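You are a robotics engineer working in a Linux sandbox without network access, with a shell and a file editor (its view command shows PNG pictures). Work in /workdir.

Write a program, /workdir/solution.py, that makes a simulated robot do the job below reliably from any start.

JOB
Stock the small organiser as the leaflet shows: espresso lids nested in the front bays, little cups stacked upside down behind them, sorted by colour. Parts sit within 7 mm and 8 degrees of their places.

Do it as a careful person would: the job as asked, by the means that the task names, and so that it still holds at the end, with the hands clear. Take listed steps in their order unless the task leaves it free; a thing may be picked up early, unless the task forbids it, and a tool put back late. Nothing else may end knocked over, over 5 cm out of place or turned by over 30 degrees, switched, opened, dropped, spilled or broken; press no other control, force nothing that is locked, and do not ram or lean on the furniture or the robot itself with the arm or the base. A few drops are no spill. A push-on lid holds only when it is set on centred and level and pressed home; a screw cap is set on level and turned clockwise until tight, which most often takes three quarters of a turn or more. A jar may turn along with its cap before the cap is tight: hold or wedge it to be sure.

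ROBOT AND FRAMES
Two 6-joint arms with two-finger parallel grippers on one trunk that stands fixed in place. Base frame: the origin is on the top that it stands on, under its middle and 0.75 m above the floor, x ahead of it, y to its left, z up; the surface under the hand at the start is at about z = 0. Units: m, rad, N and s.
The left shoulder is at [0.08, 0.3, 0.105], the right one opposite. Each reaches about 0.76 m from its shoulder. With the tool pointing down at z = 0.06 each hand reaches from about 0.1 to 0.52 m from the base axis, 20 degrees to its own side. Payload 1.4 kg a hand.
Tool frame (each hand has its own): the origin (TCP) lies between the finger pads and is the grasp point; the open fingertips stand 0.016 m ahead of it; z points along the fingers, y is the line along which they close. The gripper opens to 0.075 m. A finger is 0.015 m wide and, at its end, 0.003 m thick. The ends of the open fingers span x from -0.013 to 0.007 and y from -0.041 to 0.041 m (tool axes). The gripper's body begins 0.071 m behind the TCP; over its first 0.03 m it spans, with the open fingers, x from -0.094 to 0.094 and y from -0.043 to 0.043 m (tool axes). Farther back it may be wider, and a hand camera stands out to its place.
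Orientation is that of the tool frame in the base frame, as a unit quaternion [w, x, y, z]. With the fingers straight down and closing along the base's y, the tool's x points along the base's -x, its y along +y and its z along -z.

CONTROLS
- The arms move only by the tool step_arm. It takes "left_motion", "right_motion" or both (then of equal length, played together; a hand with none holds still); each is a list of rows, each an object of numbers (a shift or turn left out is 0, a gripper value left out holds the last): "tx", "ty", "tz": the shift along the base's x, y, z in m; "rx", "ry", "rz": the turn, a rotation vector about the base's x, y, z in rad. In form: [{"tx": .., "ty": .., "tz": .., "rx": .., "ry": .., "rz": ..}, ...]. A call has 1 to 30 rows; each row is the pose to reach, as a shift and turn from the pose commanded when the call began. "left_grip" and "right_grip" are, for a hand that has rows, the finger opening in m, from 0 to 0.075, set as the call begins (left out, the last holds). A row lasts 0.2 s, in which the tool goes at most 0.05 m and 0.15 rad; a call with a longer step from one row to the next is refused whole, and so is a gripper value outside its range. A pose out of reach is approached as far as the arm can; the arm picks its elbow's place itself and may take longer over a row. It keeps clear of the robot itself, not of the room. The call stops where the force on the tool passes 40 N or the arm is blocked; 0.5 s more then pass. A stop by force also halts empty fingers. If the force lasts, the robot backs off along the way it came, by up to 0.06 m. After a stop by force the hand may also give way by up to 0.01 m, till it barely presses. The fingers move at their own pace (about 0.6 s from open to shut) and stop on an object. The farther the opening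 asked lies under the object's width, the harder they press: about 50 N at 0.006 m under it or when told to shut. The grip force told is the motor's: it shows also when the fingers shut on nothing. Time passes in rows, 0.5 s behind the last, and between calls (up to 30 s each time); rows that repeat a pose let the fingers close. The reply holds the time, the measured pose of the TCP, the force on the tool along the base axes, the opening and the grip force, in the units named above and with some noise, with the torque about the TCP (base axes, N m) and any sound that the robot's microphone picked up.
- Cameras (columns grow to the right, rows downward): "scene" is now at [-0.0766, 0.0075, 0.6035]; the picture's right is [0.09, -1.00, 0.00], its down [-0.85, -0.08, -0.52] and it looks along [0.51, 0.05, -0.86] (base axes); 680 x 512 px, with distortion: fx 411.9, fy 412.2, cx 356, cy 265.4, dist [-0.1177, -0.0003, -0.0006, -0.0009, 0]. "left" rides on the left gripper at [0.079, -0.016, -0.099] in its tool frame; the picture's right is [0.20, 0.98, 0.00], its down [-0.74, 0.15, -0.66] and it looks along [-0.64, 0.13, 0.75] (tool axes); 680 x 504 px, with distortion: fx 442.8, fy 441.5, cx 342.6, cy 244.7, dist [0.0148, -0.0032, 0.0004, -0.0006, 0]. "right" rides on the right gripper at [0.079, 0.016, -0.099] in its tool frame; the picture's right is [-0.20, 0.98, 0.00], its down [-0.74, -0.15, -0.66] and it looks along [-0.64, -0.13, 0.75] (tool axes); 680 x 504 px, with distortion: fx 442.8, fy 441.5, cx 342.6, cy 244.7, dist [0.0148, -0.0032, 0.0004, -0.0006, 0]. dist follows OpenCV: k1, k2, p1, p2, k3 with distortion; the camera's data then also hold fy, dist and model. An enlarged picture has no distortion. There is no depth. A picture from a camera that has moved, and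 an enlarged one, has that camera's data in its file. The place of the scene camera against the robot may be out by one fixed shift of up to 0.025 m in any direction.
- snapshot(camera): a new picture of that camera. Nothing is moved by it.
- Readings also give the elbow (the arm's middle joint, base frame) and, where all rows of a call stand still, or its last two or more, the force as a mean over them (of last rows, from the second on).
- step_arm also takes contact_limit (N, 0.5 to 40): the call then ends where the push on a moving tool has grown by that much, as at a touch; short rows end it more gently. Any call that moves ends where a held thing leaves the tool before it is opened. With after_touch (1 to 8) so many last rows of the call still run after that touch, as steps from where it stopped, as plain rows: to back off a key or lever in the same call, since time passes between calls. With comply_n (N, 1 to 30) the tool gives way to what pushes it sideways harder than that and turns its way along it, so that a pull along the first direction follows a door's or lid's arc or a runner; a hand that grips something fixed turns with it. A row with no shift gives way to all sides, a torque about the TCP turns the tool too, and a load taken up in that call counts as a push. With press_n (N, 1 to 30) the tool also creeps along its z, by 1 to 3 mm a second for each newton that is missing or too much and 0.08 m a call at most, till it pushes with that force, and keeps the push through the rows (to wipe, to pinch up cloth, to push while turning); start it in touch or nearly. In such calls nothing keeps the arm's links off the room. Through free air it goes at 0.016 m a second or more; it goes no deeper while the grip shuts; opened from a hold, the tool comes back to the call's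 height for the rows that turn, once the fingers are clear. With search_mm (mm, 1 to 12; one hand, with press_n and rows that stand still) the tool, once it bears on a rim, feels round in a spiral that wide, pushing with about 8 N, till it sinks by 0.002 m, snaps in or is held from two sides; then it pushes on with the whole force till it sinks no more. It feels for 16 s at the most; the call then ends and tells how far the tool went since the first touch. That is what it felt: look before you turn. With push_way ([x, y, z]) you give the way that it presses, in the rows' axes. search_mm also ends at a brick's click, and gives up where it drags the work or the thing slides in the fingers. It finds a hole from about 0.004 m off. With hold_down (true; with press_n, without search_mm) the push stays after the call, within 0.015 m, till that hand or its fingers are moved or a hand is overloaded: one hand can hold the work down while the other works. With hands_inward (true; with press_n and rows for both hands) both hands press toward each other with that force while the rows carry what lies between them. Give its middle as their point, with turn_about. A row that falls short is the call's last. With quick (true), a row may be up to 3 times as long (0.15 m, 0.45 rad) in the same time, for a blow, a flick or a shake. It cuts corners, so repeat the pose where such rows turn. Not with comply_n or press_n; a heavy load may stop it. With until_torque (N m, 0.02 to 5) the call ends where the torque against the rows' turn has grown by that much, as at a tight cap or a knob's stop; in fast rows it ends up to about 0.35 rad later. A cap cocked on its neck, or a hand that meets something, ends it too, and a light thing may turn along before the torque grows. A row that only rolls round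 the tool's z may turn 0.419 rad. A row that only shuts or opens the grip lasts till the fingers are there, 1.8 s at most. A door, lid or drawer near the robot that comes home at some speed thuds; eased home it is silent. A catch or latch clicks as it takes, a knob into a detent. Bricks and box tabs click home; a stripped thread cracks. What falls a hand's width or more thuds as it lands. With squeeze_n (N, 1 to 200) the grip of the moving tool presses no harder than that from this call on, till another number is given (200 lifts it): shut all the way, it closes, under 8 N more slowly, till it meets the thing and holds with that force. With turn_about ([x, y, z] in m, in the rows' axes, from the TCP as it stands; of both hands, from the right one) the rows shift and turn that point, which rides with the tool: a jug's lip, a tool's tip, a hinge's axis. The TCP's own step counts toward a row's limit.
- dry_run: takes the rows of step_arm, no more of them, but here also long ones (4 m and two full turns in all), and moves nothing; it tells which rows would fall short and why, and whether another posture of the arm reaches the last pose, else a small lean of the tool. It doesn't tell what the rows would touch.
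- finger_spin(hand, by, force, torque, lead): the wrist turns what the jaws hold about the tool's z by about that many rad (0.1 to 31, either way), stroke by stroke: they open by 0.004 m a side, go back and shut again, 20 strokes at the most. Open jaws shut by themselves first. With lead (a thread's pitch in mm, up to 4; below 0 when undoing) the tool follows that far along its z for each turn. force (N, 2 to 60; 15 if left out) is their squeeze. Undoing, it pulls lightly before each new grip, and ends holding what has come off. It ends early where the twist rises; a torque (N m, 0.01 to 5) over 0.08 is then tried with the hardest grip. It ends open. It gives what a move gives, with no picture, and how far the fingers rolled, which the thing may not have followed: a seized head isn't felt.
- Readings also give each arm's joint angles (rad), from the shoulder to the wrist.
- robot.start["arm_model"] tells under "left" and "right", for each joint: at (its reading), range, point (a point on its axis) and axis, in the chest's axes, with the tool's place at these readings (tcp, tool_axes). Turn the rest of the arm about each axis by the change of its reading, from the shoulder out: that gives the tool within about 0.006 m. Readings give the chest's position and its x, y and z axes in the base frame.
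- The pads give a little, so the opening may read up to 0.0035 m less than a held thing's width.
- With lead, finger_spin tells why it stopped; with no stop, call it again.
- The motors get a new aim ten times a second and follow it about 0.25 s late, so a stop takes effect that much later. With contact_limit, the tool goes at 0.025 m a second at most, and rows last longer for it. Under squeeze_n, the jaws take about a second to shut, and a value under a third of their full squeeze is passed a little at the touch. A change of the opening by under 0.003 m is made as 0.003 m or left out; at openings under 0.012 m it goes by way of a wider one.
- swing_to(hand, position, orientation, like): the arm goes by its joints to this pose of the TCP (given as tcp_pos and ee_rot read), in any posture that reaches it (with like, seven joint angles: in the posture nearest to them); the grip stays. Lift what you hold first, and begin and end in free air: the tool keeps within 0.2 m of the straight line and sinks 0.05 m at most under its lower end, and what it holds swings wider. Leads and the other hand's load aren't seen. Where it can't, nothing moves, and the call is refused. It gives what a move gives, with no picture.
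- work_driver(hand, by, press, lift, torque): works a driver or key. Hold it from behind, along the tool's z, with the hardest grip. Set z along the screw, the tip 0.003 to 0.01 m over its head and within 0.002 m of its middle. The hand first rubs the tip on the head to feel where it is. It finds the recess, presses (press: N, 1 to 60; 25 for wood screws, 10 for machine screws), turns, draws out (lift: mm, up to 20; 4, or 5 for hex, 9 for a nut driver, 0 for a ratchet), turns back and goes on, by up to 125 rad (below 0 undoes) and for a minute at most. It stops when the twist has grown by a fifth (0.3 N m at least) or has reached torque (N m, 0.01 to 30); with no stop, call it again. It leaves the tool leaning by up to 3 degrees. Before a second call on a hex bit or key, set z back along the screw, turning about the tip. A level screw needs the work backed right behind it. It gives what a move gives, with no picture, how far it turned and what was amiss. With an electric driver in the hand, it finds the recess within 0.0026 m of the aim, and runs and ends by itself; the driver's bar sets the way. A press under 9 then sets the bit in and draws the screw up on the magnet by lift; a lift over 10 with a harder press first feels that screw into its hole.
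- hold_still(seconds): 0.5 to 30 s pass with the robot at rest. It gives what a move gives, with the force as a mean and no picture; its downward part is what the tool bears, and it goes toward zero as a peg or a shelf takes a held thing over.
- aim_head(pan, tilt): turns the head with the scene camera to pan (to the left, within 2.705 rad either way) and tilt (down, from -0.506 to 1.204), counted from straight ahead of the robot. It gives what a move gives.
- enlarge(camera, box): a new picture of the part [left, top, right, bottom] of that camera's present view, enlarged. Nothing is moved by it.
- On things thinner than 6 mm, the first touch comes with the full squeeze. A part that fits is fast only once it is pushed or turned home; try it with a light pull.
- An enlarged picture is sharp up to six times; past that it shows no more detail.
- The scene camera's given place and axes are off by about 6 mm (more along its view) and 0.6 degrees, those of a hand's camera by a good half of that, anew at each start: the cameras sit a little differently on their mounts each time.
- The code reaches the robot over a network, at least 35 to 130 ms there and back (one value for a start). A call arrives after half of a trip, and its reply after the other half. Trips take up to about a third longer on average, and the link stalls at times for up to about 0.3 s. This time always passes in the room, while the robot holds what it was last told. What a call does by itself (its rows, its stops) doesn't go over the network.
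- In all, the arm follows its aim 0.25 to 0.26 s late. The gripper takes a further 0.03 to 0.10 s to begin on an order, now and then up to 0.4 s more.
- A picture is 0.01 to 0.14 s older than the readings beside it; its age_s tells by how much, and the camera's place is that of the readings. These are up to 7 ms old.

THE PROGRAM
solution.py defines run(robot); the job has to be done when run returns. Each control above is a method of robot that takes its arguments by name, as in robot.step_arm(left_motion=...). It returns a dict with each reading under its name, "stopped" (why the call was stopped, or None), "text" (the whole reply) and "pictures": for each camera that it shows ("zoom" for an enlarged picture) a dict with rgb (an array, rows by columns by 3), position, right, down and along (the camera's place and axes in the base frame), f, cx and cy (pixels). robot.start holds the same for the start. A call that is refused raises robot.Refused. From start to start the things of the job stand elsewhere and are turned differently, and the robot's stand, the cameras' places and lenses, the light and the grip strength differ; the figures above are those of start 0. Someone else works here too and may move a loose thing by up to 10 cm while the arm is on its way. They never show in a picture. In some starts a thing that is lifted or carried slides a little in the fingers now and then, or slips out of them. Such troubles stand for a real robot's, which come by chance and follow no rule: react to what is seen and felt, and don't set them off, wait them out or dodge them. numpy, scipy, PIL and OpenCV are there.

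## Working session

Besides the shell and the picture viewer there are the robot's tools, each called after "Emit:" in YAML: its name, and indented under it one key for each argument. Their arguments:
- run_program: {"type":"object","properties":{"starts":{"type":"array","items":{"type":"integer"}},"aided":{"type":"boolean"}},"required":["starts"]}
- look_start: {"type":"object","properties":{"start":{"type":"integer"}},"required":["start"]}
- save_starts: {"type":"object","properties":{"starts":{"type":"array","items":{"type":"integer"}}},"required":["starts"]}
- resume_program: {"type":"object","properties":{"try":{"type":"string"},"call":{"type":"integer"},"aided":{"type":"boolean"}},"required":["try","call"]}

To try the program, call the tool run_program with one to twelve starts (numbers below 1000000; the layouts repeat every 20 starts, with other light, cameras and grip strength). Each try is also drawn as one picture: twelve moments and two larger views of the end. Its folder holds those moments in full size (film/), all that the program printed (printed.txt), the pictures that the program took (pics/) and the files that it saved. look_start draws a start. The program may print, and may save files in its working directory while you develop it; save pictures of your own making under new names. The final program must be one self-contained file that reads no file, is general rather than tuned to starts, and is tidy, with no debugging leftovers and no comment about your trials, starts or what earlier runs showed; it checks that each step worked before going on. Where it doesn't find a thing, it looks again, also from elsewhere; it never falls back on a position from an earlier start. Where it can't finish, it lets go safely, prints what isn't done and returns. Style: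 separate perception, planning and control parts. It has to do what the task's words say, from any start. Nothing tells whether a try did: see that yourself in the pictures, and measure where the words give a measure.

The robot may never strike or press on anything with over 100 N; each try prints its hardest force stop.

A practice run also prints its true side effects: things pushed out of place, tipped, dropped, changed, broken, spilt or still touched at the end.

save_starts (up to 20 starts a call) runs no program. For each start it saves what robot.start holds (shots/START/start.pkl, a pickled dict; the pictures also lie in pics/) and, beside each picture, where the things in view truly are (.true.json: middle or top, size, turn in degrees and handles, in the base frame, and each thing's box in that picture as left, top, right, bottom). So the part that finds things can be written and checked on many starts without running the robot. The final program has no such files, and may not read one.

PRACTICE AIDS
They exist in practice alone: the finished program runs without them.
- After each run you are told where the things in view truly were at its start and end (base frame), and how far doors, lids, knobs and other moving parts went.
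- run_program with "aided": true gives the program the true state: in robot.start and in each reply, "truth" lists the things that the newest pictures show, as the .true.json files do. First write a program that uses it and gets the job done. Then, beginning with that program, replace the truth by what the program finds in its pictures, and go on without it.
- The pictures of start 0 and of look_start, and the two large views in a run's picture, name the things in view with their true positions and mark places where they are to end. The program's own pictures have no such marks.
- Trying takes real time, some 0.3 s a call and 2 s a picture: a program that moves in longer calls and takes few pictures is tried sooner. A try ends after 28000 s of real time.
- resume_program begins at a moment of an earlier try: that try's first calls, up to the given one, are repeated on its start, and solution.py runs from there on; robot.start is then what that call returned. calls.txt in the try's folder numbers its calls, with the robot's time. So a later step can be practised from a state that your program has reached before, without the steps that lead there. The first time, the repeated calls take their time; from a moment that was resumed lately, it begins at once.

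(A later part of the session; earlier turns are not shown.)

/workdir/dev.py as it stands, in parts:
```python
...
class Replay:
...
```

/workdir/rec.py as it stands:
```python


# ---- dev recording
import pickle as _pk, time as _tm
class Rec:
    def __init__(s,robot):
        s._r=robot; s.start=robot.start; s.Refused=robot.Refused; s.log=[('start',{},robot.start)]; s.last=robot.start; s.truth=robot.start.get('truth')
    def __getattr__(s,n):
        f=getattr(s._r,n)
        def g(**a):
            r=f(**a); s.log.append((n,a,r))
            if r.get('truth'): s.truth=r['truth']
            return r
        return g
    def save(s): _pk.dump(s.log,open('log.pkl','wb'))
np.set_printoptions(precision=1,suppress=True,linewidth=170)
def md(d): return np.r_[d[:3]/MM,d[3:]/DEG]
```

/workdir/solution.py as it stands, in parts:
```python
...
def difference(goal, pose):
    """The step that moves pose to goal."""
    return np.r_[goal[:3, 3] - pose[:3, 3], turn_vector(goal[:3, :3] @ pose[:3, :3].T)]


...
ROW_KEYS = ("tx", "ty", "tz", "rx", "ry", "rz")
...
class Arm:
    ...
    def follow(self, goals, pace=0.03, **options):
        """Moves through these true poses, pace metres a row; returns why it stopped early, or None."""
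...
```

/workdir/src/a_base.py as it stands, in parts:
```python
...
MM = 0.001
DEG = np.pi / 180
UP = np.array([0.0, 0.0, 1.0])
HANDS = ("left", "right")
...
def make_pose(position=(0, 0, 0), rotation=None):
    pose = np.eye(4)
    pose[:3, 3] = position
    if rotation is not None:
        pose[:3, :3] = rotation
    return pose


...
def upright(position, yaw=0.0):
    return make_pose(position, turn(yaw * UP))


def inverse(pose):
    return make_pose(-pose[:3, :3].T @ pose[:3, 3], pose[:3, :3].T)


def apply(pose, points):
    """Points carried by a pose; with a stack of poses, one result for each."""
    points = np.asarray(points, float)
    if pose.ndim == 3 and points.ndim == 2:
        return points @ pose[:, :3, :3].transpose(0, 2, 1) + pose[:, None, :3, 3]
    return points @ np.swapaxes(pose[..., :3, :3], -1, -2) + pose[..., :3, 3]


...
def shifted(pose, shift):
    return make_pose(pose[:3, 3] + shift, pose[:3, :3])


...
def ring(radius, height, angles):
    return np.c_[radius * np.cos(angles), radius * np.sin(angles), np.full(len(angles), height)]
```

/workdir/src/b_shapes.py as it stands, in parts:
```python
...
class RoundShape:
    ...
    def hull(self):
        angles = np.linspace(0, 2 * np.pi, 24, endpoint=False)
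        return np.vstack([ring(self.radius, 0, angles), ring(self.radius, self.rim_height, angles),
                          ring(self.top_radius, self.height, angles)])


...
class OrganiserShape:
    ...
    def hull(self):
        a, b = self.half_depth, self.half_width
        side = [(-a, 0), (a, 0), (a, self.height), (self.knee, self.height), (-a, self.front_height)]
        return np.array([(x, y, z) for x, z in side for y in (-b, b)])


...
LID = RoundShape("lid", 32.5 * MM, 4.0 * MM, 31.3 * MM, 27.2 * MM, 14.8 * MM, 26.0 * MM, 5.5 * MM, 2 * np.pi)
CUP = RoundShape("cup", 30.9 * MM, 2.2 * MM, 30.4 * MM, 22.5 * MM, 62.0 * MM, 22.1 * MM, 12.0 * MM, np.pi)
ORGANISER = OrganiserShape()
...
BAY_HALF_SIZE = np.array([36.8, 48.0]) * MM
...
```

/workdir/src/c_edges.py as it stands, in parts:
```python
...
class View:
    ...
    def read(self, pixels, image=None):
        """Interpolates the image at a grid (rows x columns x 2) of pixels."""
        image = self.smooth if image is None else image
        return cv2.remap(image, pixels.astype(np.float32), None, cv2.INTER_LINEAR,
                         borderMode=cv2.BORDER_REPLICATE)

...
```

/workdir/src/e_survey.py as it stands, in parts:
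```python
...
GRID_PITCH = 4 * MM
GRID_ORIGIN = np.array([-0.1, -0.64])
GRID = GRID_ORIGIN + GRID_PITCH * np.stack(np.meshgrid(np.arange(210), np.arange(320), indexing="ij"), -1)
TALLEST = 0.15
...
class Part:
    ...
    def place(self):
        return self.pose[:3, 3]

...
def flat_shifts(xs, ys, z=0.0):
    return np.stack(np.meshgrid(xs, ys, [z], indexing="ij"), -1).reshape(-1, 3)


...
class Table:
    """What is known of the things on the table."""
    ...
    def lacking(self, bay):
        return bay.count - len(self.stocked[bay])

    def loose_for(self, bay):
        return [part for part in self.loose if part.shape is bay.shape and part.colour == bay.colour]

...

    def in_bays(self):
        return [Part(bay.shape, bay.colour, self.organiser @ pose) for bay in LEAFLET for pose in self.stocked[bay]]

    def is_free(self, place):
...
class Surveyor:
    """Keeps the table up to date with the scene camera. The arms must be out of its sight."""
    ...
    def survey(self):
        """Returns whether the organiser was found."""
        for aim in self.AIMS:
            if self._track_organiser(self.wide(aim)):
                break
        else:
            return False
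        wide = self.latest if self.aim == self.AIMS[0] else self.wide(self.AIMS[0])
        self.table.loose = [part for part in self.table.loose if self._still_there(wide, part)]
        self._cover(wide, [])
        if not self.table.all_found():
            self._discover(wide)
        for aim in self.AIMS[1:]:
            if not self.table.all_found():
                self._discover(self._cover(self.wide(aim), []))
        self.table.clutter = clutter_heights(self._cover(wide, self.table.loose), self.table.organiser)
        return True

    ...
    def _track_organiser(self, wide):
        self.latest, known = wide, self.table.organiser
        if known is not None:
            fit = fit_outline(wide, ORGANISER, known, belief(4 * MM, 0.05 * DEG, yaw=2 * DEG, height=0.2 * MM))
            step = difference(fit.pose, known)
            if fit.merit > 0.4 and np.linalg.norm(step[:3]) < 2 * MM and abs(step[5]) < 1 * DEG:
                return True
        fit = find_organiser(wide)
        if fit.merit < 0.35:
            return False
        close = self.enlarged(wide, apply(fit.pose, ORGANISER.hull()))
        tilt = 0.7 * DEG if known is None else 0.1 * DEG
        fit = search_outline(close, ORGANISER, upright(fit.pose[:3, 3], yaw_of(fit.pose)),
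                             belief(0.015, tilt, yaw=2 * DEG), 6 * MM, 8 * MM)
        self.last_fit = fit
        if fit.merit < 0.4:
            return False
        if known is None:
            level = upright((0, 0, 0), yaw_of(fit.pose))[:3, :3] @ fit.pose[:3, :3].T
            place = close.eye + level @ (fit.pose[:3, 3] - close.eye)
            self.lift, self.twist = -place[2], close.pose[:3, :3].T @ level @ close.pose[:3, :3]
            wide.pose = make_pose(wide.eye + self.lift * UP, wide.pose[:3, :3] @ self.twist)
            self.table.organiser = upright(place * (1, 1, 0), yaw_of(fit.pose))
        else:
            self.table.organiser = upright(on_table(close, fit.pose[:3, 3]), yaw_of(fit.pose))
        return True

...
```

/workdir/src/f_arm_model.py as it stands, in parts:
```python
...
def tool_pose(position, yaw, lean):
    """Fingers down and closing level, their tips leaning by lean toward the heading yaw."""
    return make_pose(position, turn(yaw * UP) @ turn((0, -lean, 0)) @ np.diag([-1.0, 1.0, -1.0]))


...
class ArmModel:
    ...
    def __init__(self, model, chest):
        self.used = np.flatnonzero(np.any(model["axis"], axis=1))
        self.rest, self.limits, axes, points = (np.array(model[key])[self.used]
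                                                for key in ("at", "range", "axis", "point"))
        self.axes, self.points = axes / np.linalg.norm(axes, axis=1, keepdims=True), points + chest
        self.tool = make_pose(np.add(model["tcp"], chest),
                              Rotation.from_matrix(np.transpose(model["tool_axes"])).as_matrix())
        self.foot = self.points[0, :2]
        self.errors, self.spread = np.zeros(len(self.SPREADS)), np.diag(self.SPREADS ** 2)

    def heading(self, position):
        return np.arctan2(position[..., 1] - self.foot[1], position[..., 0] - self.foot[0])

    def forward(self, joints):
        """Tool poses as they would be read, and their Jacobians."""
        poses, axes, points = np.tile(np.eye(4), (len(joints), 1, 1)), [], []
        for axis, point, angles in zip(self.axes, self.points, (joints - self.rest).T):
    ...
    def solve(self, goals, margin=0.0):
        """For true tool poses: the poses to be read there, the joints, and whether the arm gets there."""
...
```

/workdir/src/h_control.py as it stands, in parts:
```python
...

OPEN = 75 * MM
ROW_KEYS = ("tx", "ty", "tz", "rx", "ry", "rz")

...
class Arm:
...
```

View /workdir/v/a.png

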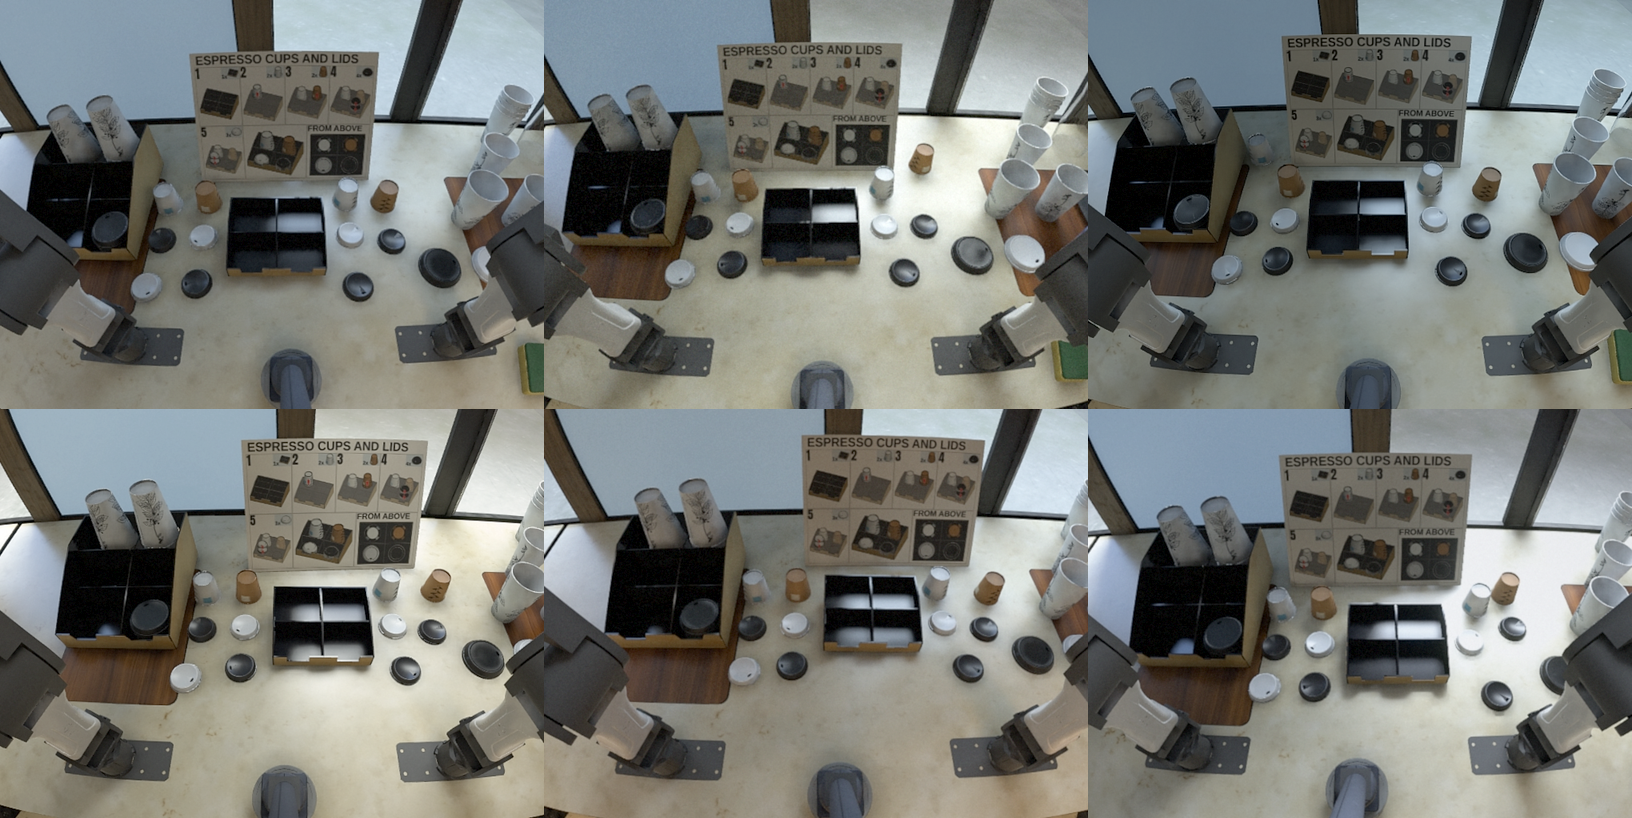

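```bash
cd /workdir; python3 - <<'E'
import json,glob,pickle
import numpy as np
for s in range(20):
    j=json.load(open(glob.glob(f'/workdir/shots/{s}/**/*scene*.true.json',recursive=True)[0]))['things']
    o=[t for t in j if t['name']=='small organiser'][0]
    print(s,o['centre'][:2],o['yaw'],' '.join('%s(%d,%d)'%(t['name'].split()[-1][0],t['centre'][0]*1000,t['centre'][1]*1000) for t in j if t['name'] in('little paper cup','espresso lid')))
    if s<4: print('    ',[(t['name'],t['centre'],t['size']) for t in j if t['name'] not in('little paper cup','espresso lid','small organiser')])
st=pickle.load(open('shots/0/start.pkl','rb'))
print(st['arm_model']['left'])
E
```

```text
0 [0.332, 0.025] -90.0 c(447,-138) c(437,283) c(457,183) c(462,-260) l(238,-161) l(332,-230) l(339,283) l(247,190) l(345,189) l(226,287) l(349,-138)
     [('cup lid', [0.346, 0.387, 0.041], [0.095, 0.095, 0.017]), ('cup lid', [0.346, 0.387, 0.035], [0.095, 0.095, 0.017]), ('paper cup', [0.39, -0.42, 0.065], [0.09, 0.09, 0.13]), ('paper cup', [0.526, 0.388, 0.157], [0.09, 0.09, 0.13])]
1 [0.282, 0.025] -90.0 c(397,-138) c(387,283) c(392,187) c(391,-230) l(177,-140) l(282,-230) l(289,283) l(187,189) l(295,189) l(176,293) l(299,-138)
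     [('paper cup', [0.34, -0.42, 0.065], [0.09, 0.09, 0.13]), ('paper cup', [0.476, 0.387, 0.157], [0.09, 0.09, 0.13]), ('paper cup', [0.476, 0.387, 0.173], [0.09, 0.09, 0.13]), ('cup lid', [0.296, 0.387, 0.041], [0.095, 0.095, 0.017])]
2 [0.332, -0.075] -90.0 c(450,-237) c(437,183) c(442,87) c(451,-358) l(240,-245) l(334,-325) l(339,183) l(247,90) l(345,89) l(222,199) l(349,-238)
     [('cup lid', [0.346, 0.287, 0.041], [0.095, 0.095, 0.017]), ('cup lid', [0.346, 0.287, 0.035], [0.095, 0.095, 0.017]), ('paper cup', [0.526, 0.287, 0.157], [0.09, 0.09, 0.13]), ('paper cup', [0.526, 0.287, 0.173], [0.09, 0.09, 0.13])]
3 [0.332, 0.025] -90.0 c(447,-138) c(437,283) c(445,182) c(450,-261) l(223,-168) l(327,-231) l(339,283) l(247,190) l(345,189) l(244,285) l(349,-138)
     [('cup lid', [0.346, 0.388, 0.041], [0.095, 0.095, 0.017]), ('cup lid', [0.346, 0.388, 0.035], [0.095, 0.095, 0.017]), ('paper cup', [0.39, -0.42, 0.065], [0.09, 0.09, 0.13]), ('cup lid', [0.265, -0.325, 0.009], [0.095, 0.095, 0.017])]
4 [0.358, -0.075] -91.0 c(447,-238) c(437,183) c(442,87) c(432,-364) l(237,-270) l(332,-330) l(339,183) l(247,90) l(345,89) l(233,186) l(349,-238)
5 [0.332, 0.025] -90.0 c(447,-138) c(437,283) c(442,187) c(483,-247) l(249,-143) l(381,-241) l(339,283) l(247,190) l(345,189) l(235,296) l(349,-138)
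6 [0.282, -0.075] -90.0 c(397,-238) c(387,183) c(392,87) c(436,-346) l(174,-273) l(335,-345) l(289,183) l(197,90) l(295,89) l(193,191) l(299,-238)
7 [0.332, 0.025] -90.0 c(447,-138) c(437,283) c(442,187) c(466,-232) l(237,-137) l(359,-270) l(339,283) l(247,190) l(345,189) l(235,296) l(349,-138)
8 [0.282, 0.025] -90.0 c(403,-143) c(387,283) c(392,187) c(393,-245) l(199,-139) l(282,-230) l(289,283) l(183,191) l(295,189) l(173,297) l(299,-138)
9 [0.332, -0.075] -90.0 c(450,-239) c(437,183) c(455,85) c(483,-346) l(227,-276) l(349,-323) l(339,183) l(232,85) l(345,89) l(232,185) l(349,-238)
10 [0.332, -0.025] -90.0 c(447,-188) c(437,233) c(442,137) c(495,-297) l(243,-219) l(395,-305) l(339,233) l(247,140) l(345,139) l(244,235) l(349,-188)
11 [0.332, 0.025] -90.0 c(447,-138) c(437,283) c(439,181) c(450,-237) l(239,-187) l(332,-230) l(339,283) l(247,190) l(345,189) l(230,286) l(349,-138)
12 [0.324, 0.025] -89.0 c(448,-143) c(437,283) c(442,187) c(531,-254) l(227,-168) l(340,-230) l(339,283) l(247,190) l(345,189) l(223,297) l(340,-138)
13 [0.332, 0.025] -90.0 c(447,-138) c(548,281) c(442,187) c(432,-269) l(225,-161) l(332,-230) l(339,283) l(247,190) l(345,189) l(225,291) l(349,-138)
14 [0.332, 0.025] -90.0 c(447,-138) c(437,283) c(466,186) c(439,-261) l(233,-151) l(332,-230) l(339,283) l(250,191) l(345,189) l(222,288) l(349,-138)
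15 [0.332, 0.025] -90.0 c(447,-138) c(437,283) c(454,180) c(491,-258) l(232,-184) l(368,-260) l(339,283) l(247,190) l(345,189) l(244,285) l(349,-138)
16 [0.332, 0.025] -90.0 c(447,-138) c(437,283) c(450,184) c(444,-244) l(241,-152) l(332,-230) l(339,283) l(235,187) l(345,189) l(222,300) l(349,-138)
17 [0.323, 0.026] -90.0 c(450,-132) c(437,283) c(460,169) c(480,-255) l(237,-157) l(332,-230) l(339,283) l(247,190) l(350,189) l(244,285) l(349,-138)
18 [0.332, 0.025] -90.0 c(447,-138) c(437,283) c(448,187) c(483,-264) l(224,-145) l(356,-259) l(339,283) l(247,186) l(345,189) l(225,298) l(346,-160)
19 [0.332, 0.025] -90.0 c(447,-138) c(437,283) c(442,187) c(476,-254) l(223,-156) l(320,-228) l(339,283) l(246,189) l(345,189) l(244,285) l(349,-138)
{'at': [0.00908, 0.42342, 0.0, 1.31999, 1.38858, 1.56364, 0.0096], 'range': [[-2.58309, 3.01942], [-1.53589, 2.05949], [0.0, 0.0], [0.03491, 3.05433], [-1.53589, 1.53589], [0.03491, 3.10669], [-2.05949, 2.05949]], 'point': [[0.06, 0.3, -0.0409], [0.08, 0.2998, 0.0], [0.08, 0.2998, 0.0], [0.1885, 0.2988, 0.2407], [0.4401, 0.2965, 0.2578], [0.4803, 0.2962, 0.1841], [0.4412, 0.2963, 0.1485]], 'axis': [[0.0, 0.0, -1.0], [0.0091, 1.0, 0.0], [0.0, 0.0, 0.0], [0.0091, 1.0, 0.0], [0.0091, 1.0, 0.0], [0.9999, -0.0091, 0.0097], [-0.0096, 0.0073, 0.9999]], 'slides': [False, False, False, False, False, False, False], 'tcp': [0.3984, 0.2953, 0.0171], 'tool_axes': [[-1.0, -0.0004, -0.0096], [-0.0003, 1.0, -0.0073], [0.0096, -0.0073, -0.9999]]}
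```

```bash
cd /workdir; python3 - <<'E'
import re
s=open('src/f_arm_model.py').read()
s=s.replace('''        self.errors, self.spread = np.zeros(len(self.SPREADS)), np.diag(self.SPREADS ** 2)

''','''        self.errors, self.spread = np.zeros(len(self.SPREADS)), np.diag(self.SPREADS ** 2)

    def forget(self, share=1.0):
        """Trusts what has been learnt less by this share."""
        self.errors *= 1 - share
        self.spread += share * (np.diag(self.SPREADS ** 2) - self.spread)

''')
open('src/f_arm_model.py','w').write(s)
E
cat > src/g_planner.py <<'E'
# =============================================================================
# Planning: room for the gripper, grasps and routes
# =============================================================================

OPEN = 75 * MM
YAWS = np.arange(72) * 5 * DEG
LEANS = np.array([10, 17, 24, 31]) * DEG
HOVER = 25 * MM
STANDOFF = make_pose((22 * MM, 0, -75 * MM))    # from a grasp to where the hand's camera first looks


@dataclass(frozen=True)
class Handling:
    """How a shape is held. Both shapes give, so the fingers are set to an opening and not to a force."""
    tip_height: float    # of the fingertips over the part's foot
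    axis_at: tuple       # the point of the tool that lies on the part's axis
    width: float         # of the part where it is held
    closed: float
    released: float


HANDLING = {LID: Handling(0.0, (2.5 * MM, 0, 16 * MM), 64.5 * MM, 62 * MM, 68.5 * MM),
            CUP: Handling(36 * MM, (0, 0, 10 * MM), 51.5 * MM, 46.5 * MM, OPEN)}


def grasp_pose(shape, yaw, lean):
    """The tool in the frame of the part that it holds."""
    tool, handling = tool_pose((0, 0, 0), yaw, lean), HANDLING[shape]
    lowest = apply(tool, np.array([(6, 0, 16), (-6, 0, 16)]) * MM)[:, 2].min()
    return shifted(tool, np.r_[-apply(tool, handling.axis_at)[:2], handling.tip_height - lowest])


GRASPS = {shape: np.array([[grasp_pose(shape, yaw, lean) for lean in LEANS] for yaw in YAWS]) for shape in HANDLING}


def gripper_points(gap):
    """Points on the fingers, the gripper's body, the wrist and the camera, in the tool frame."""
    points = []
    for z in np.arange(16, -71, -5):
        far, pad = np.interp(z, (-60, -30, -5, 16), (-48, -35, -23, -6)), gap / 2 / MM
        outer = pad + 2.6 + 0.3 * (16 - z)
        points += itertools.product(np.linspace(far, 7, 3), (-outer, -pad, pad, outer), (z,))
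    points += itertools.product(np.linspace(-94, 20, 8), np.linspace(-45, 45, 5), (-71, -100))
    points += [(x, y, z) for x, z in ((94, -85), (109, -103), (63, -113), (40, -100)) for y in (-38, 0, 38)]
    points += [p for z in (-130, -165) for p in ring(35, z, np.arange(8) * np.pi / 4) + (-44, 0, 0)]
    return np.array(points) * MM


def shortfall(value, wanted, unit):
    return (np.maximum(wanted - value, 0) / unit) ** 2


def all_shifted(poses, shifts):
    result = poses.copy()
    result[..., :3, 3] += shifts
    return result


class Room:
    """Tells how far points are from what stands on the table."""
    LAYER, LAYERS = 0.01, 30
    POST_RADIUS = 0.06

    def __init__(self, table, posts):
        self.table, self.posts = table, posts
        floor = np.dstack([GRID, np.zeros(GRID.shape[:2])])
        heights = np.where(table.clutter >= TALLEST, self.LAYER * self.LAYERS, table.clutter)
        heights[self._to_organiser(floor) < 25 * MM] = 0
        for part in table.loose:
            heights[np.linalg.norm(GRID - part.place[:2], axis=2) < part.shape.radius + 8 * MM] = 0
        self.field = np.ones((self.LAYERS, *heights.shape))
        for layer in range(1, self.LAYERS):
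            taken = heights >= (layer - 0.5) * self.LAYER
            across = cv2.distanceTransform(np.uint8(~taken), cv2.DIST_L2, 5)
            across -= cv2.distanceTransform(np.uint8(taken), cv2.DIST_L2, 5)
            self.field[layer] = np.minimum(across * GRID_PITCH, np.maximum(self.field[layer - 1], 0) + self.LAYER)
        self.field[0] = self.field[1]

    def _to_organiser(self, points, bay=None):
        """The organiser counts as solid but for the given bay."""
        x, y, z = np.moveaxis(apply(inverse(self.table.organiser), points), -1, 0)
        top = np.interp(x, (-ORGANISER.half_depth, ORGANISER.knee), (ORGANISER.front_height, ORGANISER.height))
        distance = np.maximum.reduce([np.abs(x) - ORGANISER.half_depth, np.abs(y) - ORGANISER.half_width, z - top])
        if bay is None:
            return distance
        return np.maximum(distance, np.minimum(BAY_HALF_SIZE[0] - np.abs(x - bay.floor[0]),
                                               BAY_HALF_SIZE[1] - np.abs(y - bay.floor[1])))

    def to_known(self, points, without=None, bay=None):
        """The least distance of each set of points from known things, but for one part and one bay's stack."""
        distance = self._to_organiser(points, bay)
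        for post in self.posts:
            distance = np.minimum(distance, np.linalg.norm(points[..., :2] - post, axis=-1) - self.POST_RADIUS)
        for part in self.table.loose + self.table.in_bays(but=bay):
            if part is not without:
                x, y, z = np.moveaxis(apply(inverse(part.pose), points), -1, 0)
                radius = np.interp(z, (0, part.shape.height), (part.shape.radius, part.shape.top_radius))
                distance = np.minimum(distance, np.maximum.reduce(
                    [np.hypot(x, y) - radius, z - part.shape.height, -z]))
        return distance.min(-1)

    def to_clutter(self, points):
        """The same for unknown things; less than 0 inside them."""
        cells = np.concatenate([points[..., 2:] / self.LAYER, (points[..., :2] - GRID_ORIGIN) / GRID_PITCH], -1)
        return ndimage.map_coordinates(self.field, np.moveaxis(cells, -1, 0), order=1, mode="nearest").min(-1)


@dataclass
class Site:
    """The pose of a part where it is taken or set down."""
    pose: np.ndarray
    bay: Bay = None
    hover: float = HOVER    # from this far above, the hand goes straight down

    def look_from(self, tools):
        """For tool poses at the site, those from which the hand's camera looks at it first."""
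        if self.bay is None:
            return tools @ STANDOFF
        return all_shifted(tools, np.cross(UP, tools[..., :3, 1]) * 30 * MM + (self.hover + 15 * MM) * UP)


@dataclass
class Move:
    hand: str
    part: Part
    grasp: np.ndarray    # the tool in the part's frame
    target: Site
    cost: float


class Planner:
    """Chooses the next move. A part that no one grasp brings into its bay turned right is set down between two."""
    REGRASP_COST = 3.0
    LEAN_COSTS = np.array([0.5, 0.0, 0.0, 0.5])

    def __init__(self, table, models):
        self.table, self.models = table, models
        self.room = Room(table, [np.zeros(2)] + [model.foot for model in models.values()])

    def seat(self, bay):
        level = len(self.table.stocked[bay])
        top = bay.floor[2] + (level - 1) * bay.shape.pitch + bay.shape.height if level else 0.0
        walls = ORGANISER.height if bay.floor[0] > 0 else ORGANISER.cross_height
        seat = bay.seat(level)
        return Site(self.table.organiser @ seat, bay, max(top + 8 * MM, walls + 6 * MM) - seat[2, 3])

    def _costs(self, shape, site, part=None):
        """What speaks against each grasp at this site: hands x yaws x leans, infinite where it can't be done."""
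        tools = site.pose @ GRASPS[shape].reshape(-1, 4, 4)
        looks = site.look_from(tools)
        points = gripper_points(OPEN if site.bay is None else HANDLING[shape].released)
        low, high = apply(tools, points), apply(looks, points)
        room = self.room.to_known(low, part, site.bay)
        costs = shortfall(room, 12 * MM, 6 * MM) + shortfall(room, 3 * MM, 1.5 * MM)
        costs += shortfall(self.room.to_known(high, part, site.bay), 15 * MM, 6 * MM)
        costs += sum(shortfall(self.room.to_clutter(p), 18 * MM, 8 * MM) for p in (low, high))
        costs[room < -2 * MM] = np.inf
        costs = np.array([costs + self._strain(self.models[hand], tools, looks, np.isfinite(costs)) for hand in HANDS])
        return costs.reshape(len(HANDS), len(YAWS), len(LEANS)) + self.LEAN_COSTS

    @staticmethod
    def _strain(model, tools, looks, wanted):
        """How near the arm comes to the end of its reach or of a joint's range."""
        strain = np.full(len(tools), np.inf)
        outward = ring(15 * MM, 0, model.heading(tools[:, :3, 3]))
        if wanted.any() and np.linalg.norm(tools[0, :2, 3] - model.foot) < 0.65:
            goals = np.vstack([tools[wanted], looks[wanted], all_shifted(tools, outward)[wanted]])
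            _, joints, reached = model.solve(goals, margin=0.06)
            spare = np.minimum(joints - model.limits[:, 0], model.limits[:, 1] - joints)
            costs = np.where(reached, shortfall(spare, 0.25, 0.2).sum(1), np.inf)
            strain[wanted] = costs.reshape(3, -1).max(0)
        return strain

    def _spots(self, part):
        """Free places on the table, well apart, where the part could be set down."""
        places = flat_shifts(np.arange(0.13, 0.36, 0.02), np.arange(-0.3, 0.31, 0.02))
        points = places[:, None] + np.vstack([ring(r, 10 * MM, np.arange(12) * np.pi / 6) for r in (0, 33 * MM)])
        room = np.minimum(self.room.to_known(points, part), self.room.to_clutter(points))
        spots = []
        for index in np.argsort(-np.minimum(room, 50 * MM) + 0.05 * np.abs(places[:, 1])):
            if room[index] > 15 * MM and all(np.linalg.norm(places[index] - spot) > 0.065 for spot in spots):
                spots.append(places[index])
        return spots[:8]

    def next_move(self, bay, held=None):
        """The cheapest move toward one more part in the bay, or None. held is the move whose part is in the hand."""
        seat, shape = self.seat(bay), bay.shape
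        puts = self._costs(shape, seat)
        turned = np.roll(puts, -round(shape.period / YAWS[1]), axis=1)
        if held is None:
            picks = {part: self._costs(shape, Site(part.pose, self.table.bay_at(part.place)), part)
                     for part in self.table.loose_for(bay)}
        else:
            picks = {held.part: self._only(held)}
        moves = []
        for part, costs in picks.items():
            for put, yaw in ((puts, 0.0), (turned, shape.period)):
                moves.append(self._cheapest(part, costs + put, Site(seat.pose @ upright((0, 0, 0), yaw), bay, seat.hover)))
        puts = np.minimum(puts, turned)
        for part, costs in sorted(picks.items(), key=lambda item: item[1].min()):
            if costs.min() + puts.min() + self.REGRASP_COST < min(move.cost for move in moves):
                moves += [self._by_way_of(part, costs, spot, puts) for spot in self._spots(part)]
        return min((move for move in moves if np.isfinite(move.cost)), key=lambda move: move.cost, default=None)

    def setting_down(self, held):
        """The cheapest move that just frees the hand, or None."""
        moves = [self._by_way_of(held.part, self._only(held), spot, None) for spot in self._spots(held.part)]
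        return min((move for move in moves if np.isfinite(move.cost)), key=lambda move: move.cost, default=None)

    @staticmethod
    def _only(held):
        """Costs that allow no grasp but the one in use."""
        apart = np.abs(GRASPS[held.part.shape] - held.grasp).sum((2, 3))
        return np.where((np.array(HANDS) == held.hand)[:, None, None] & (apart == apart.min()), 0.0, np.inf)

    @staticmethod
    def _cheapest(part, costs, target):
        hand, yaw, lean = np.unravel_index(np.argmin(costs), costs.shape)
        return Move(HANDS[hand], part, GRASPS[part.shape][yaw, lean], target, costs.min())

    def _by_way_of(self, part, picks, spot, puts):
        """The first of two moves, with the part set down at spot at the turn that suits both best."""
        there = self._costs(part.shape, Site(make_pose(spot)), part)
        there = np.array([np.roll(there, -index, axis=1) for index in range(len(YAWS))])
        onward = np.zeros(len(YAWS)) if puts is None else (there + puts).min((1, 2, 3))
        onward = ndimage.maximum_filter1d(onward, 3, mode="wrap") + self.REGRASP_COST
        best = np.argmin((there + picks).min((1, 2, 3)) + onward)
        return self._cheapest(part, there[best] + picks + onward[best], Site(upright(spot, YAWS[best])))

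    def route(self, hand, start, end, points):
        """Tool poses from start to end, as low as leaves room round these points of the tool."""
        model, routes = self.models[hand], []
        for height in np.arange(min(start[2, 3], end[2, 3]), max(start[2, 3], end[2, 3], 0.2) + 0.01, 0.015):
            way = model.way(self._raised(model, start, height), self._raised(model, end, height), 16)
            swept = apply(way, points)
            cost = shortfall(self.room.to_known(swept), 20 * MM, 8 * MM).sum()
            cost += shortfall(self.room.to_clutter(swept), 20 * MM, 20 * MM).sum() + height / 0.03
            routes.append((cost, [*way, end]))
        return min(routes, key=lambda route: route[0])[1]

    @staticmethod
    def _raised(model, pose, height):
        """The pose lifted to this height, and drawn in as far as the arm needs for that."""
        if height <= pose[2, 3]:
            return pose
        inward = np.outer(np.arange(0, 0.1, 0.015), ring(-1, 0, np.array([model.heading(pose[:3, 3])]))[0])
        poses = all_shifted(np.tile(pose, (len(inward), 1, 1)), inward + (height - pose[2, 3]) * UP)
        reached = model.solve(poses, margin=0.03)[2]
        return poses[np.argmax(reached)] if reached.any() else pose


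E
python3 - <<'E'
s=open('/workdir/src/e_survey.py').read()
s=s.replace('''    def in_bays(self):
        return [Part(bay.shape, bay.colour, self.organiser @ pose) for bay in LEAFLET for pose in self.stocked[bay]]
''','''    def in_bays(self, but=None):
        return [Part(bay.shape, bay.colour, self.organiser @ pose)
                for bay in LEAFLET if bay is not but for pose in self.stocked[bay]]

    def bay_at(self, place):
        local = apply(inverse(self.organiser), place)
        return next((bay for bay in LEAFLET if np.all(np.abs(local - bay.floor)[:2] < BAY_HALF_SIZE)), None)
''')
s=s.replace('''            if self._track_organiser(self.wide(aim)):
                break
        else:
            return False
        wide = self.latest if self.aim == self.AIMS[0] else self.wide(self.AIMS[0])
''','''            wide = self.wide(aim)
            if self._track_organiser(wide):
                break
        else:
            return False
        if aim != self.AIMS[0]:
            wide = self.wide(self.AIMS[0])
''')
s=s.replace("        self.latest, known = wide, self.table.organiser\n","        known = self.table.organiser\n").replace("        self.last_fit = fit\n","")
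open('/workdir/src/e_survey.py','w').write(s)
s=open('/workdir/src/h_control.py').read()
s=s.replace("OPEN = 75 * MM\n","")
open('/workdir/src/h_control.py','w').write(s)
E
cat > t6.py <<'E'
from dev import *
exec(open('rec.py').read())
import time
def bigorg(T):
    # true clutter of the big organiser etc. from the truth list
    lid=[t for t in T if t['name']=='cup lid' and t['centre'][1]>0.2][0]['centre']
    cups=[t for t in T if t['name']=='paper cup']
    def dist(p):
        x=p[...,0]-(lid[0]-0.053); y=p[...,1]-(lid[1]-0.057); z=p[...,2]
        d=np.maximum.reduce([-x,-y,z-np.interp(x,(0,0.18),(0.058,0.135))])
        for t in T:
            if t['name'] in('paper cup','cup lid'):
                d=np.minimum(d,np.maximum.reduce([np.hypot(p[...,0]-t['centre'][0],p[...,1]-t['centre'][1])-t['size'][0]/2,z-t['foot_top_z'][1],t['foot_top_z'][0]-z]))
        return d.min(-1)
    return dist
for d in sorted(glob.glob('runs/008_*')):
    if len(sys.argv)>1 and d.split('start')[1] not in sys.argv[1:]: continue
    r=Replay.__new__(Replay)
    r.rec=pickle.load(open(d+'/log.pkl','rb')); r.start=r.rec[0][2]; r.k=4
    t=Table(); s=Surveyor(r,t); s.survey()
    T=r.rec[6][2]['truth']; T=T if isinstance(T,list) else T['things']
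    o=[x for x in T if x['name']=='small organiser'][0]; shift=np.r_[np.array(o['centre'][:2])-t.organiser[:2,3],0]
    dist=bigorg(T)
    models={h:Arm(r,h).model for h in HANDS}
    print(d); n=0
    for bay in LEAFLET:
        while t.lacking(bay):
            t0=time.time(); P=Planner(t,models); m=P.next_move(bay); dt=time.time()-t0
            if m is None: print('   NO MOVE',bay); break
            G=m.part.pose@m.grasp; Q=m.target.pose@m.grasp
            yaw=lambda G: np.arctan2(-G[0,1],G[1,1])/DEG
            pts=gripper_points(OPEN); n+=1
            load=apply(inverse(m.grasp),m.part.shape.hull())
            t.loose.remove(m.part)
            rt=P.route(m.hand,shifted(G,HOVER*UP),m.target.look_from(Q) if m.target.bay else shifted(Q,HOVER*UP),np.vstack([gripper_points(0.06),load]))
            print('  %-30s %-5s lean %2.0f yaw %4.0f -> %4.0f %s cost %5.1f | known %3.0f %3.0f clut %3.0f %3.0f true %3.0f %3.0f | z %3.0f rt %3.0f %3.0f | %.1fs'%(m.part,m.hand,np.arccos(-G[2,2])/DEG,yaw(G),yaw(Q),'BAY        ' if m.target.bay else '(%3.0f,%5.0f)'%tuple(Q[:2,3]/MM),m.cost,
              P.room.to_known(apply(G,pts))/MM,P.room.to_known(apply(Q,gripper_points(HANDLING[bay.shape].released)),None,m.target.bay)/MM,P.room.to_clutter(apply(G,pts)[None])[0]/MM,P.room.to_clutter(apply(Q,pts)[None])[0]/MM,dist(apply(G,pts)+shift)/MM,dist(apply(G@STANDOFF,pts)+shift)/MM,
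              np.array(rt)[:,2,3].max()/MM,P.room.to_known(apply(np.array(rt),np.vstack([pts,load]))).min()/MM,dist(apply(np.array(rt),np.vstack([pts,load]))+shift).min()/MM,dt))
            if m.target.bay: t.stocked[bay].append(bay.seat(len(t.stocked[bay])))
            else: t.loose.append(Part(m.part.shape,m.part.colour,m.target.pose,True))
            if n>30: break
E
python3 t6.py 1 13
```

```text
Traceback (most recent call last):
  File "/workdir/t6.py", line 23, in <module>
    dist=bigorg(T)
  File "/workdir/t6.py", line 6, in bigorg
    lid=[t for t in T if t['name']=='cup lid' and t['centre'][1]>0.2][0]['centre']
        ~~~~~~~~~~~~~~~~~~~~~~~~~~~~~~~~~~~~~~~~~~~~~~~~~~~~~~~~~~~~~^^^
IndexError: list index out of range
```

```bash
cd /workdir; python3 - <<'E'
import pickle
rec=pickle.load(open('runs/008_start1/log.pkl','rb'))
for k,(n,a,r) in enumerate(rec[:12]):
    T=r.get('truth'); T=T if T is None or isinstance(T,list) else T['things']
    print(k,n,a if n!='step_arm' else '',None if T is None else len(T))
T=rec[8][2]['truth']; T=T if isinstance(T,list) else T['things']
for t in T: print(t)
E
```

```text
0 start {} 16
1 step_arm  16
2 snapshot {'camera': 'left'} 16
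3 step_arm  16
4 snapshot {'camera': 'right'} 16
5 aim_head {'pan': 0.0, 'tilt': 0.95} 16
6 snapshot {'camera': 'scene'} 16
7 enlarge {'camera': 'scene', 'box': [263, 234, 427, 358]} 16
8 enlarge {'camera': 'scene', 'box': [350, 161, 575, 330]} 16
9 enlarge {'camera': 'scene', 'box': [380, 302, 516, 405]} 16
10 enlarge {'camera': 'scene', 'box': [130, 259, 305, 391]} 16
11 enlarge {'camera': 'scene', 'box': [166, 196, 302, 299]} 16
{'name': 'small organiser', 'centre': [0.282, 0.025, 0.033], 'size': [0.201, 0.157, 0.066], 'yaw': -90.0, 'tilt': 0, 'foot_top_z': [0.0, 0.066]}
{'name': 'little paper cup', 'centre': [0.397, -0.138, 0.031], 'size': [0.062, 0.062, 0.062], 'yaw': -115.0, 'tilt': 0, 'foot_top_z': [0.0, 0.062]}
{'name': 'little paper cup', 'centre': [0.387, 0.283, 0.031], 'size': [0.062, 0.062, 0.062], 'yaw': -45.0, 'tilt': 0, 'foot_top_z': [0.0, 0.062]}
{'name': 'little paper cup', 'centre': [0.392, 0.187, 0.031], 'size': [0.062, 0.062, 0.062], 'yaw': -65.0, 'tilt': 0, 'foot_top_z': [0.0, 0.062]}
{'name': 'little paper cup', 'centre': [0.391, -0.23, 0.031], 'size': [0.062, 0.062, 0.062], 'yaw': 4.0, 'tilt': 0, 'foot_top_z': [0.0, 0.062]}
{'name': 'espresso lid', 'centre': [0.177, -0.14, 0.008], 'size': [0.065, 0.065, 0.015], 'yaw': -70.0, 'tilt': 0, 'foot_top_z': [0.0, 0.015]}
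{'name': 'espresso lid', 'centre': [0.282, -0.23, 0.008], 'size': [0.065, 0.065, 0.015], 'yaw': 33.0, 'tilt': 0, 'foot_top_z': [0.0, 0.015]}
{'name': 'espresso lid', 'centre': [0.289, 0.283, 0.008], 'size': [0.065, 0.065, 0.015], 'yaw': 116.0, 'tilt': 0, 'foot_top_z': [0.0, 0.015]}
{'name': 'espresso lid', 'centre': [0.187, 0.189, 0.008], 'size': [0.065, 0.065, 0.015], 'yaw': -164.0, 'tilt': 0, 'foot_top_z': [0.0, 0.015]}
{'name': 'espresso lid', 'centre': [0.295, 0.189, 0.008], 'size': [0.065, 0.065, 0.015], 'yaw': -130.0, 'tilt': 0, 'foot_top_z': [0.0, 0.015]}
{'name': 'espresso lid', 'centre': [0.176, 0.293, 0.008], 'size': [0.065, 0.065, 0.015], 'yaw': -56.0, 'tilt': 0, 'foot_top_z': [0.0, 0.015]}
{'name': 'espresso lid', 'centre': [0.299, -0.138, 0.008], 'size': [0.065, 0.065, 0.015], 'yaw': 36.0, 'tilt': 0, 'foot_top_z': [0.0, 0.015]}
{'name': 'teaspoon', 'centre': [0.105, -0.5, 0.007], 'size': [0.14, 0.029, 0.014], 'yaw': -82.0, 'tilt': 0, 'foot_top_z': [0.0, 0.014], 'handles': [[0.102, -0.481, 0.007]]}
{'name': 'mug', 'centre': [0.185, -0.595, 0.048], 'size': [0.116, 0.078, 0.095], 'yaw': -110.0, 'tilt': 0, 'foot_top_z': [0.0, 0.095], 'handles': [[0.167, -0.645, 0.056]]}
{'name': 'sponge', 'centre': [-0.015, -0.47, 0.016], 'corners': [[0.034, -0.448, 0.003], [-0.054, -0.433, 0.003], [-0.064, -0.492, 0.017], [0.024, -0.507, 0.029]], 'top_z': 0.032}
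{'name': 'cup lid', 'centre': [0.215, -0.45, 0.009], 'size': [0.095, 0.095, 0.017], 'yaw': -60.0, 'tilt': 0, 'foot_top_z': [0.0, 0.017]}
```

```bash
cd /workdir; python3 - <<'E'
s=open('t6.py').read()
s=s.replace("    dist=bigorg(T)\n","    dist=bigorg(json.load(open(glob.glob('/workdir/shots/%d/**/*scene*.true.json'%(int(d.split('start')[1])%20),recursive=True)[0]))['things'])\n")
open('t6.py','w').write(s)
E
python3 t6.py 1 13
```

```text
runs/008_start1
  white cup at (0.396, -0.146)   right lean 31 yaw    1 ->  105 (131,  -65) cost   8.0 | known  11  22 clut   5  24 true 172 171 | z 153 rt  24 172 | 6.3s
  white cup at (0.130, -0.060)   right lean 24 yaw  120 ->   41 BAY         cost   1.4 | known  14   5 clut  24  17 true 232 181 | z 140 rt  14 206 | 1.8s
  white cup at (0.382, 0.276)    left  lean 31 yaw   75 -> -120 (133,  104) cost  20.1 | known  16  22 clut -10  16 true  22  78 | z 123 rt  16  15 | 3.6s
  white cup at (0.130, 0.100)    left  lean 17 yaw   -5 ->  -34 BAY         cost   4.0 | known  13  12 clut   7  62 true 153 152 | z 166 rt  13 153 | 4.7s
  brown cup at (0.389, -0.238)   right lean 24 yaw  -50 ->   36 BAY         cost   1.8 | known  35   7 clut   9  45 true  87 116 | z 153 rt  21  95 | 2.1s
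  brown cup at (0.387, 0.179)    left  lean 17 yaw  -20 ->  -44 BAY         cost   0.6 | known  15  12 clut  33  20 true  60  63 | z 183 rt  23  87 | 1.8s
  black lid at (0.175, -0.150)   right lean 24 yaw   -5 ->  -90 (350, -296) cost  14.3 | known  16  21 clut  30  19 true 210 240 | z  72 rt  25  31 | 9.6s
  black lid at (0.350, -0.300)   right lean 24 yaw  -40 ->   26 BAY         cost  11.2 | known  42  -0 clut  22   9 true  20  50 | z 117 rt  20  33 | 2.8s
  black lid at (0.182, 0.179)    right lean 17 yaw   23 ->  125 (171,  178) cost  13.2 | known  11  14 clut  18  32 true  72  98 | z  42 rt  14  72 | 6.2s
  black lid at (0.170, 0.180)    left  lean 10 yaw   30 ->    1 BAY         cost  10.2 | known  13   1 clut  25  13 true  62  99 | z  87 rt  20  77 | 2.5s
  black lid at (0.281, -0.239)   right lean 24 yaw  -54 ->   30 (206,  198) cost  11.4 | known  21  19 clut  12  19 true  90 141 | z 147 rt  22  60 | 5.4s
  black lid at (0.210, 0.200)    left  lean 10 yaw   40 -> -164 BAY         cost   7.4 | known  10   1 clut  39  17 true  44  79 | z 132 rt -11  76 | 1.8s
  black lid at (0.283, 0.274)    left  lean 24 yaw   86 ->  -85 (170, -176) cost  20.8 | known   9  21 clut  -8  37 true  17  78 | z 147 rt  22  41 | 5.9s
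  black lid at (0.170, -0.180)   left  lean 17 yaw -130 -> -164 BAY         cost   5.2 | known  21   2 clut  27  19 true 185 199 | z 132 rt -11 213 | 1.0s
  white lid at (0.289, 0.180)    left  lean 24 yaw  -50 ->   30 (226,  198) cost  20.4 | known  15  18 clut  25  30 true  15  42 | z  42 rt  15  23 | 5.9s
  white lid at (0.230, 0.200)    left  lean 24 yaw   40 ->    1 BAY         cost  17.4 | known  16   1 clut  42   4 true  61  96 | z 102 rt   9  74 | 1.9s
  white lid at (0.297, -0.146)   right lean 24 yaw    6 ->  -10 (246, -179) cost  19.7 | known   5  30 clut  27  28 true 174 180 | z  42 rt  11 155 | 6.2s
  white lid at (0.250, -0.180)   right lean 10 yaw  110 ->    1 BAY         cost  17.4 | known  39   1 clut   6  10 true  93  58 | z 102 rt  20  93 | 1.7s
   NO MOVE white lids
runs/008_start13
  white cup at (0.450, -0.126)   right lean 31 yaw  -15 ->  100 (131,   75) cost   5.9 | known  17  17 clut   9  25 true 177 188 | z 153 rt  17 177 | 5.9s
  white cup at (0.130, 0.080)    left  lean 17 yaw -125 ->  -35 BAY         cost   0.6 | known  16   7 clut  29  68 true 128 114 | z 140 rt  16 127 | 2.3s
  white cup at (0.555, 0.294)    left  lean 31 yaw   65 ->  -80 (149, -155) cost  32.1 | known  15  21 clut -22  26 true   7  62 | z 138 rt  16  17 | 5.7s
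  white cup at (0.150, -0.160)   left  lean 24 yaw -135 ->  -40 BAY         cost   0.0 | known  29  12 clut  31  74 true 236 239 | z 166 rt  17 147 | 1.3s
  brown cup at (0.432, -0.257)   right lean 24 yaw  -59 ->   35 BAY         cost   0.7 | known  46   7 clut  16  49 true  42  86 | z 198 rt  21  72 | 2.4s
  brown cup at (0.446, 0.199)    left  lean 17 yaw  -16 ->  -40 BAY         cost   2.3 | known  15  12 clut  29  15 true  69  67 | z 183 rt  23  88 | 2.5s
  black lid at (0.226, -0.148)   left  lean 24 yaw  -13 -> -110 (231, -176) cost  16.5 | known  29  13 clut  31  22 true 194 232 | z  42 rt  30 168 | 13.7s
  black lid at (0.230, -0.180)   left  lean 24 yaw  -25 ->   20 BAY         cost  13.5 | known  42  -1 clut  24  10 true 167 214 | z  87 rt  20 167 | 3.2s
  black lid at (0.250, 0.203)    left  lean 10 yaw  -70 ->   -0 BAY         cost  14.4 | known  18   1 clut  14  11 true  46  73 | z  87 rt  20  95 | 2.2s
  black lid at (0.333, -0.217)   right lean 24 yaw  -40 ->    5 (166,  140) cost  13.5 | known  17  34 clut  16  32 true  86 132 | z 132 rt  13  99 | 6.2s
  black lid at (0.170, 0.140)    left  lean 10 yaw    5 -> -160 BAY         cost  10.4 | known  43   1 clut  25  13 true 134 137 | z 132 rt -10 138 | 1.5s
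  black lid at (0.343, 0.295)    left  lean 31 yaw   77 ->  -30 (265, -157) cost  29.2 | known   0  20 clut  -6  32 true  25  82 | z 147 rt  23  39 | 5.5s
  black lid at (0.270, -0.160)   right lean 17 yaw  125 ->   25 BAY         cost   7.1 | known   9   1 clut  21  14 true  92  49 | z  87 rt  18  92 | 1.3s
  white lid at (0.348, -0.126)   right lean 24 yaw   30 ->   15 (286, -141) cost  19.3 | known   7  22 clut  16  17 true 166 157 | z  57 rt  15 166 | 6.5s
  white lid at (0.290, -0.140)   right lean 17 yaw  115 ->   -0 BAY         cost  16.1 | known  27   1 clut  12  -1 true 106  63 | z 102 rt  20 106 | 1.8s
  white lid at (0.348, 0.201)    left  lean 24 yaw   -6 -> -115 (132,   84) cost  18.2 | known   6  24 clut  22  34 true  72  70 | z 102 rt  20  79 | 5.4s
  white lid at (0.130, 0.080)    left  lean 10 yaw -150 ->   -0 BAY         cost  14.1 | known  13   1 clut  25  11 true 166 149 | z  86 rt  13 126 | 1.4s
  white lid at (0.229, 0.304)    left  lean 24 yaw   70 -> -110 (131,   84) cost  23.2 | known  35  23 clut  -5  34 true  37  84 | z 207 rt  -5  35 | 4.8s
  white lid at (0.130, 0.080)    left  lean 10 yaw -150 ->   -0 BAY         cost  11.5 | known  13   2 clut  25  11 true 166 149 | z  86 rt  13 126 | 0.9s
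```

```bash
cd /workdir; cat > e.py <<'E'
def run(robot):
    r=Rec(robot)
    try: test(r)
    finally: r.save()
def test(r):
    arms=[Arm(r,h) for h in HANDS]
    def about(a,heading,rad=0.19,z=0.15): return tool_pose((*(a.model.foot+rad*np.array([np.cos(heading),np.sin(heading)])),z),heading,10*DEG)
    for a in arms:
        back=shifted(a.pose,(-0.12,0,0.03))
        a.follow([back,*a.model.way(back,about(a,0),6)[1:]])
    a=arms[1]; a.follow(a.model.way(about(a,0),about(a,a.side*70*DEG),10)[1:])
    a=arms[0]; out=[]
    for place in [(0.173,0.297,0),(0.20,0.297,0),(0.13,0.08,0),(0.11,0.0,0),(0.15,0.17,0)]:
      for li in (0,2):
        for yi in range(0,72,3):
            G=make_pose(place)@GRASPS[LID][yi,li]; L=G@STANDOFF
            if not a.model.solve(np.array([G,L]),0.06)[2].all(): continue
            rows=[*a.model.way(a.pose,L,8)[1:],shifted(G,HOVER*UP),G]
            rep=r.dry_run(left_motion=[dict(zip(ROW_KEYS,map(float,difference(x,a.reading)))) for x in rows])
            out.append((place,yi,li,rep))
    _pk.dump(out,open('dry.pkl','wb')); print(len(out),out[0][3])
E
cat src/*.py rec.py e.py > solution.py
```

```text
(no output)
```

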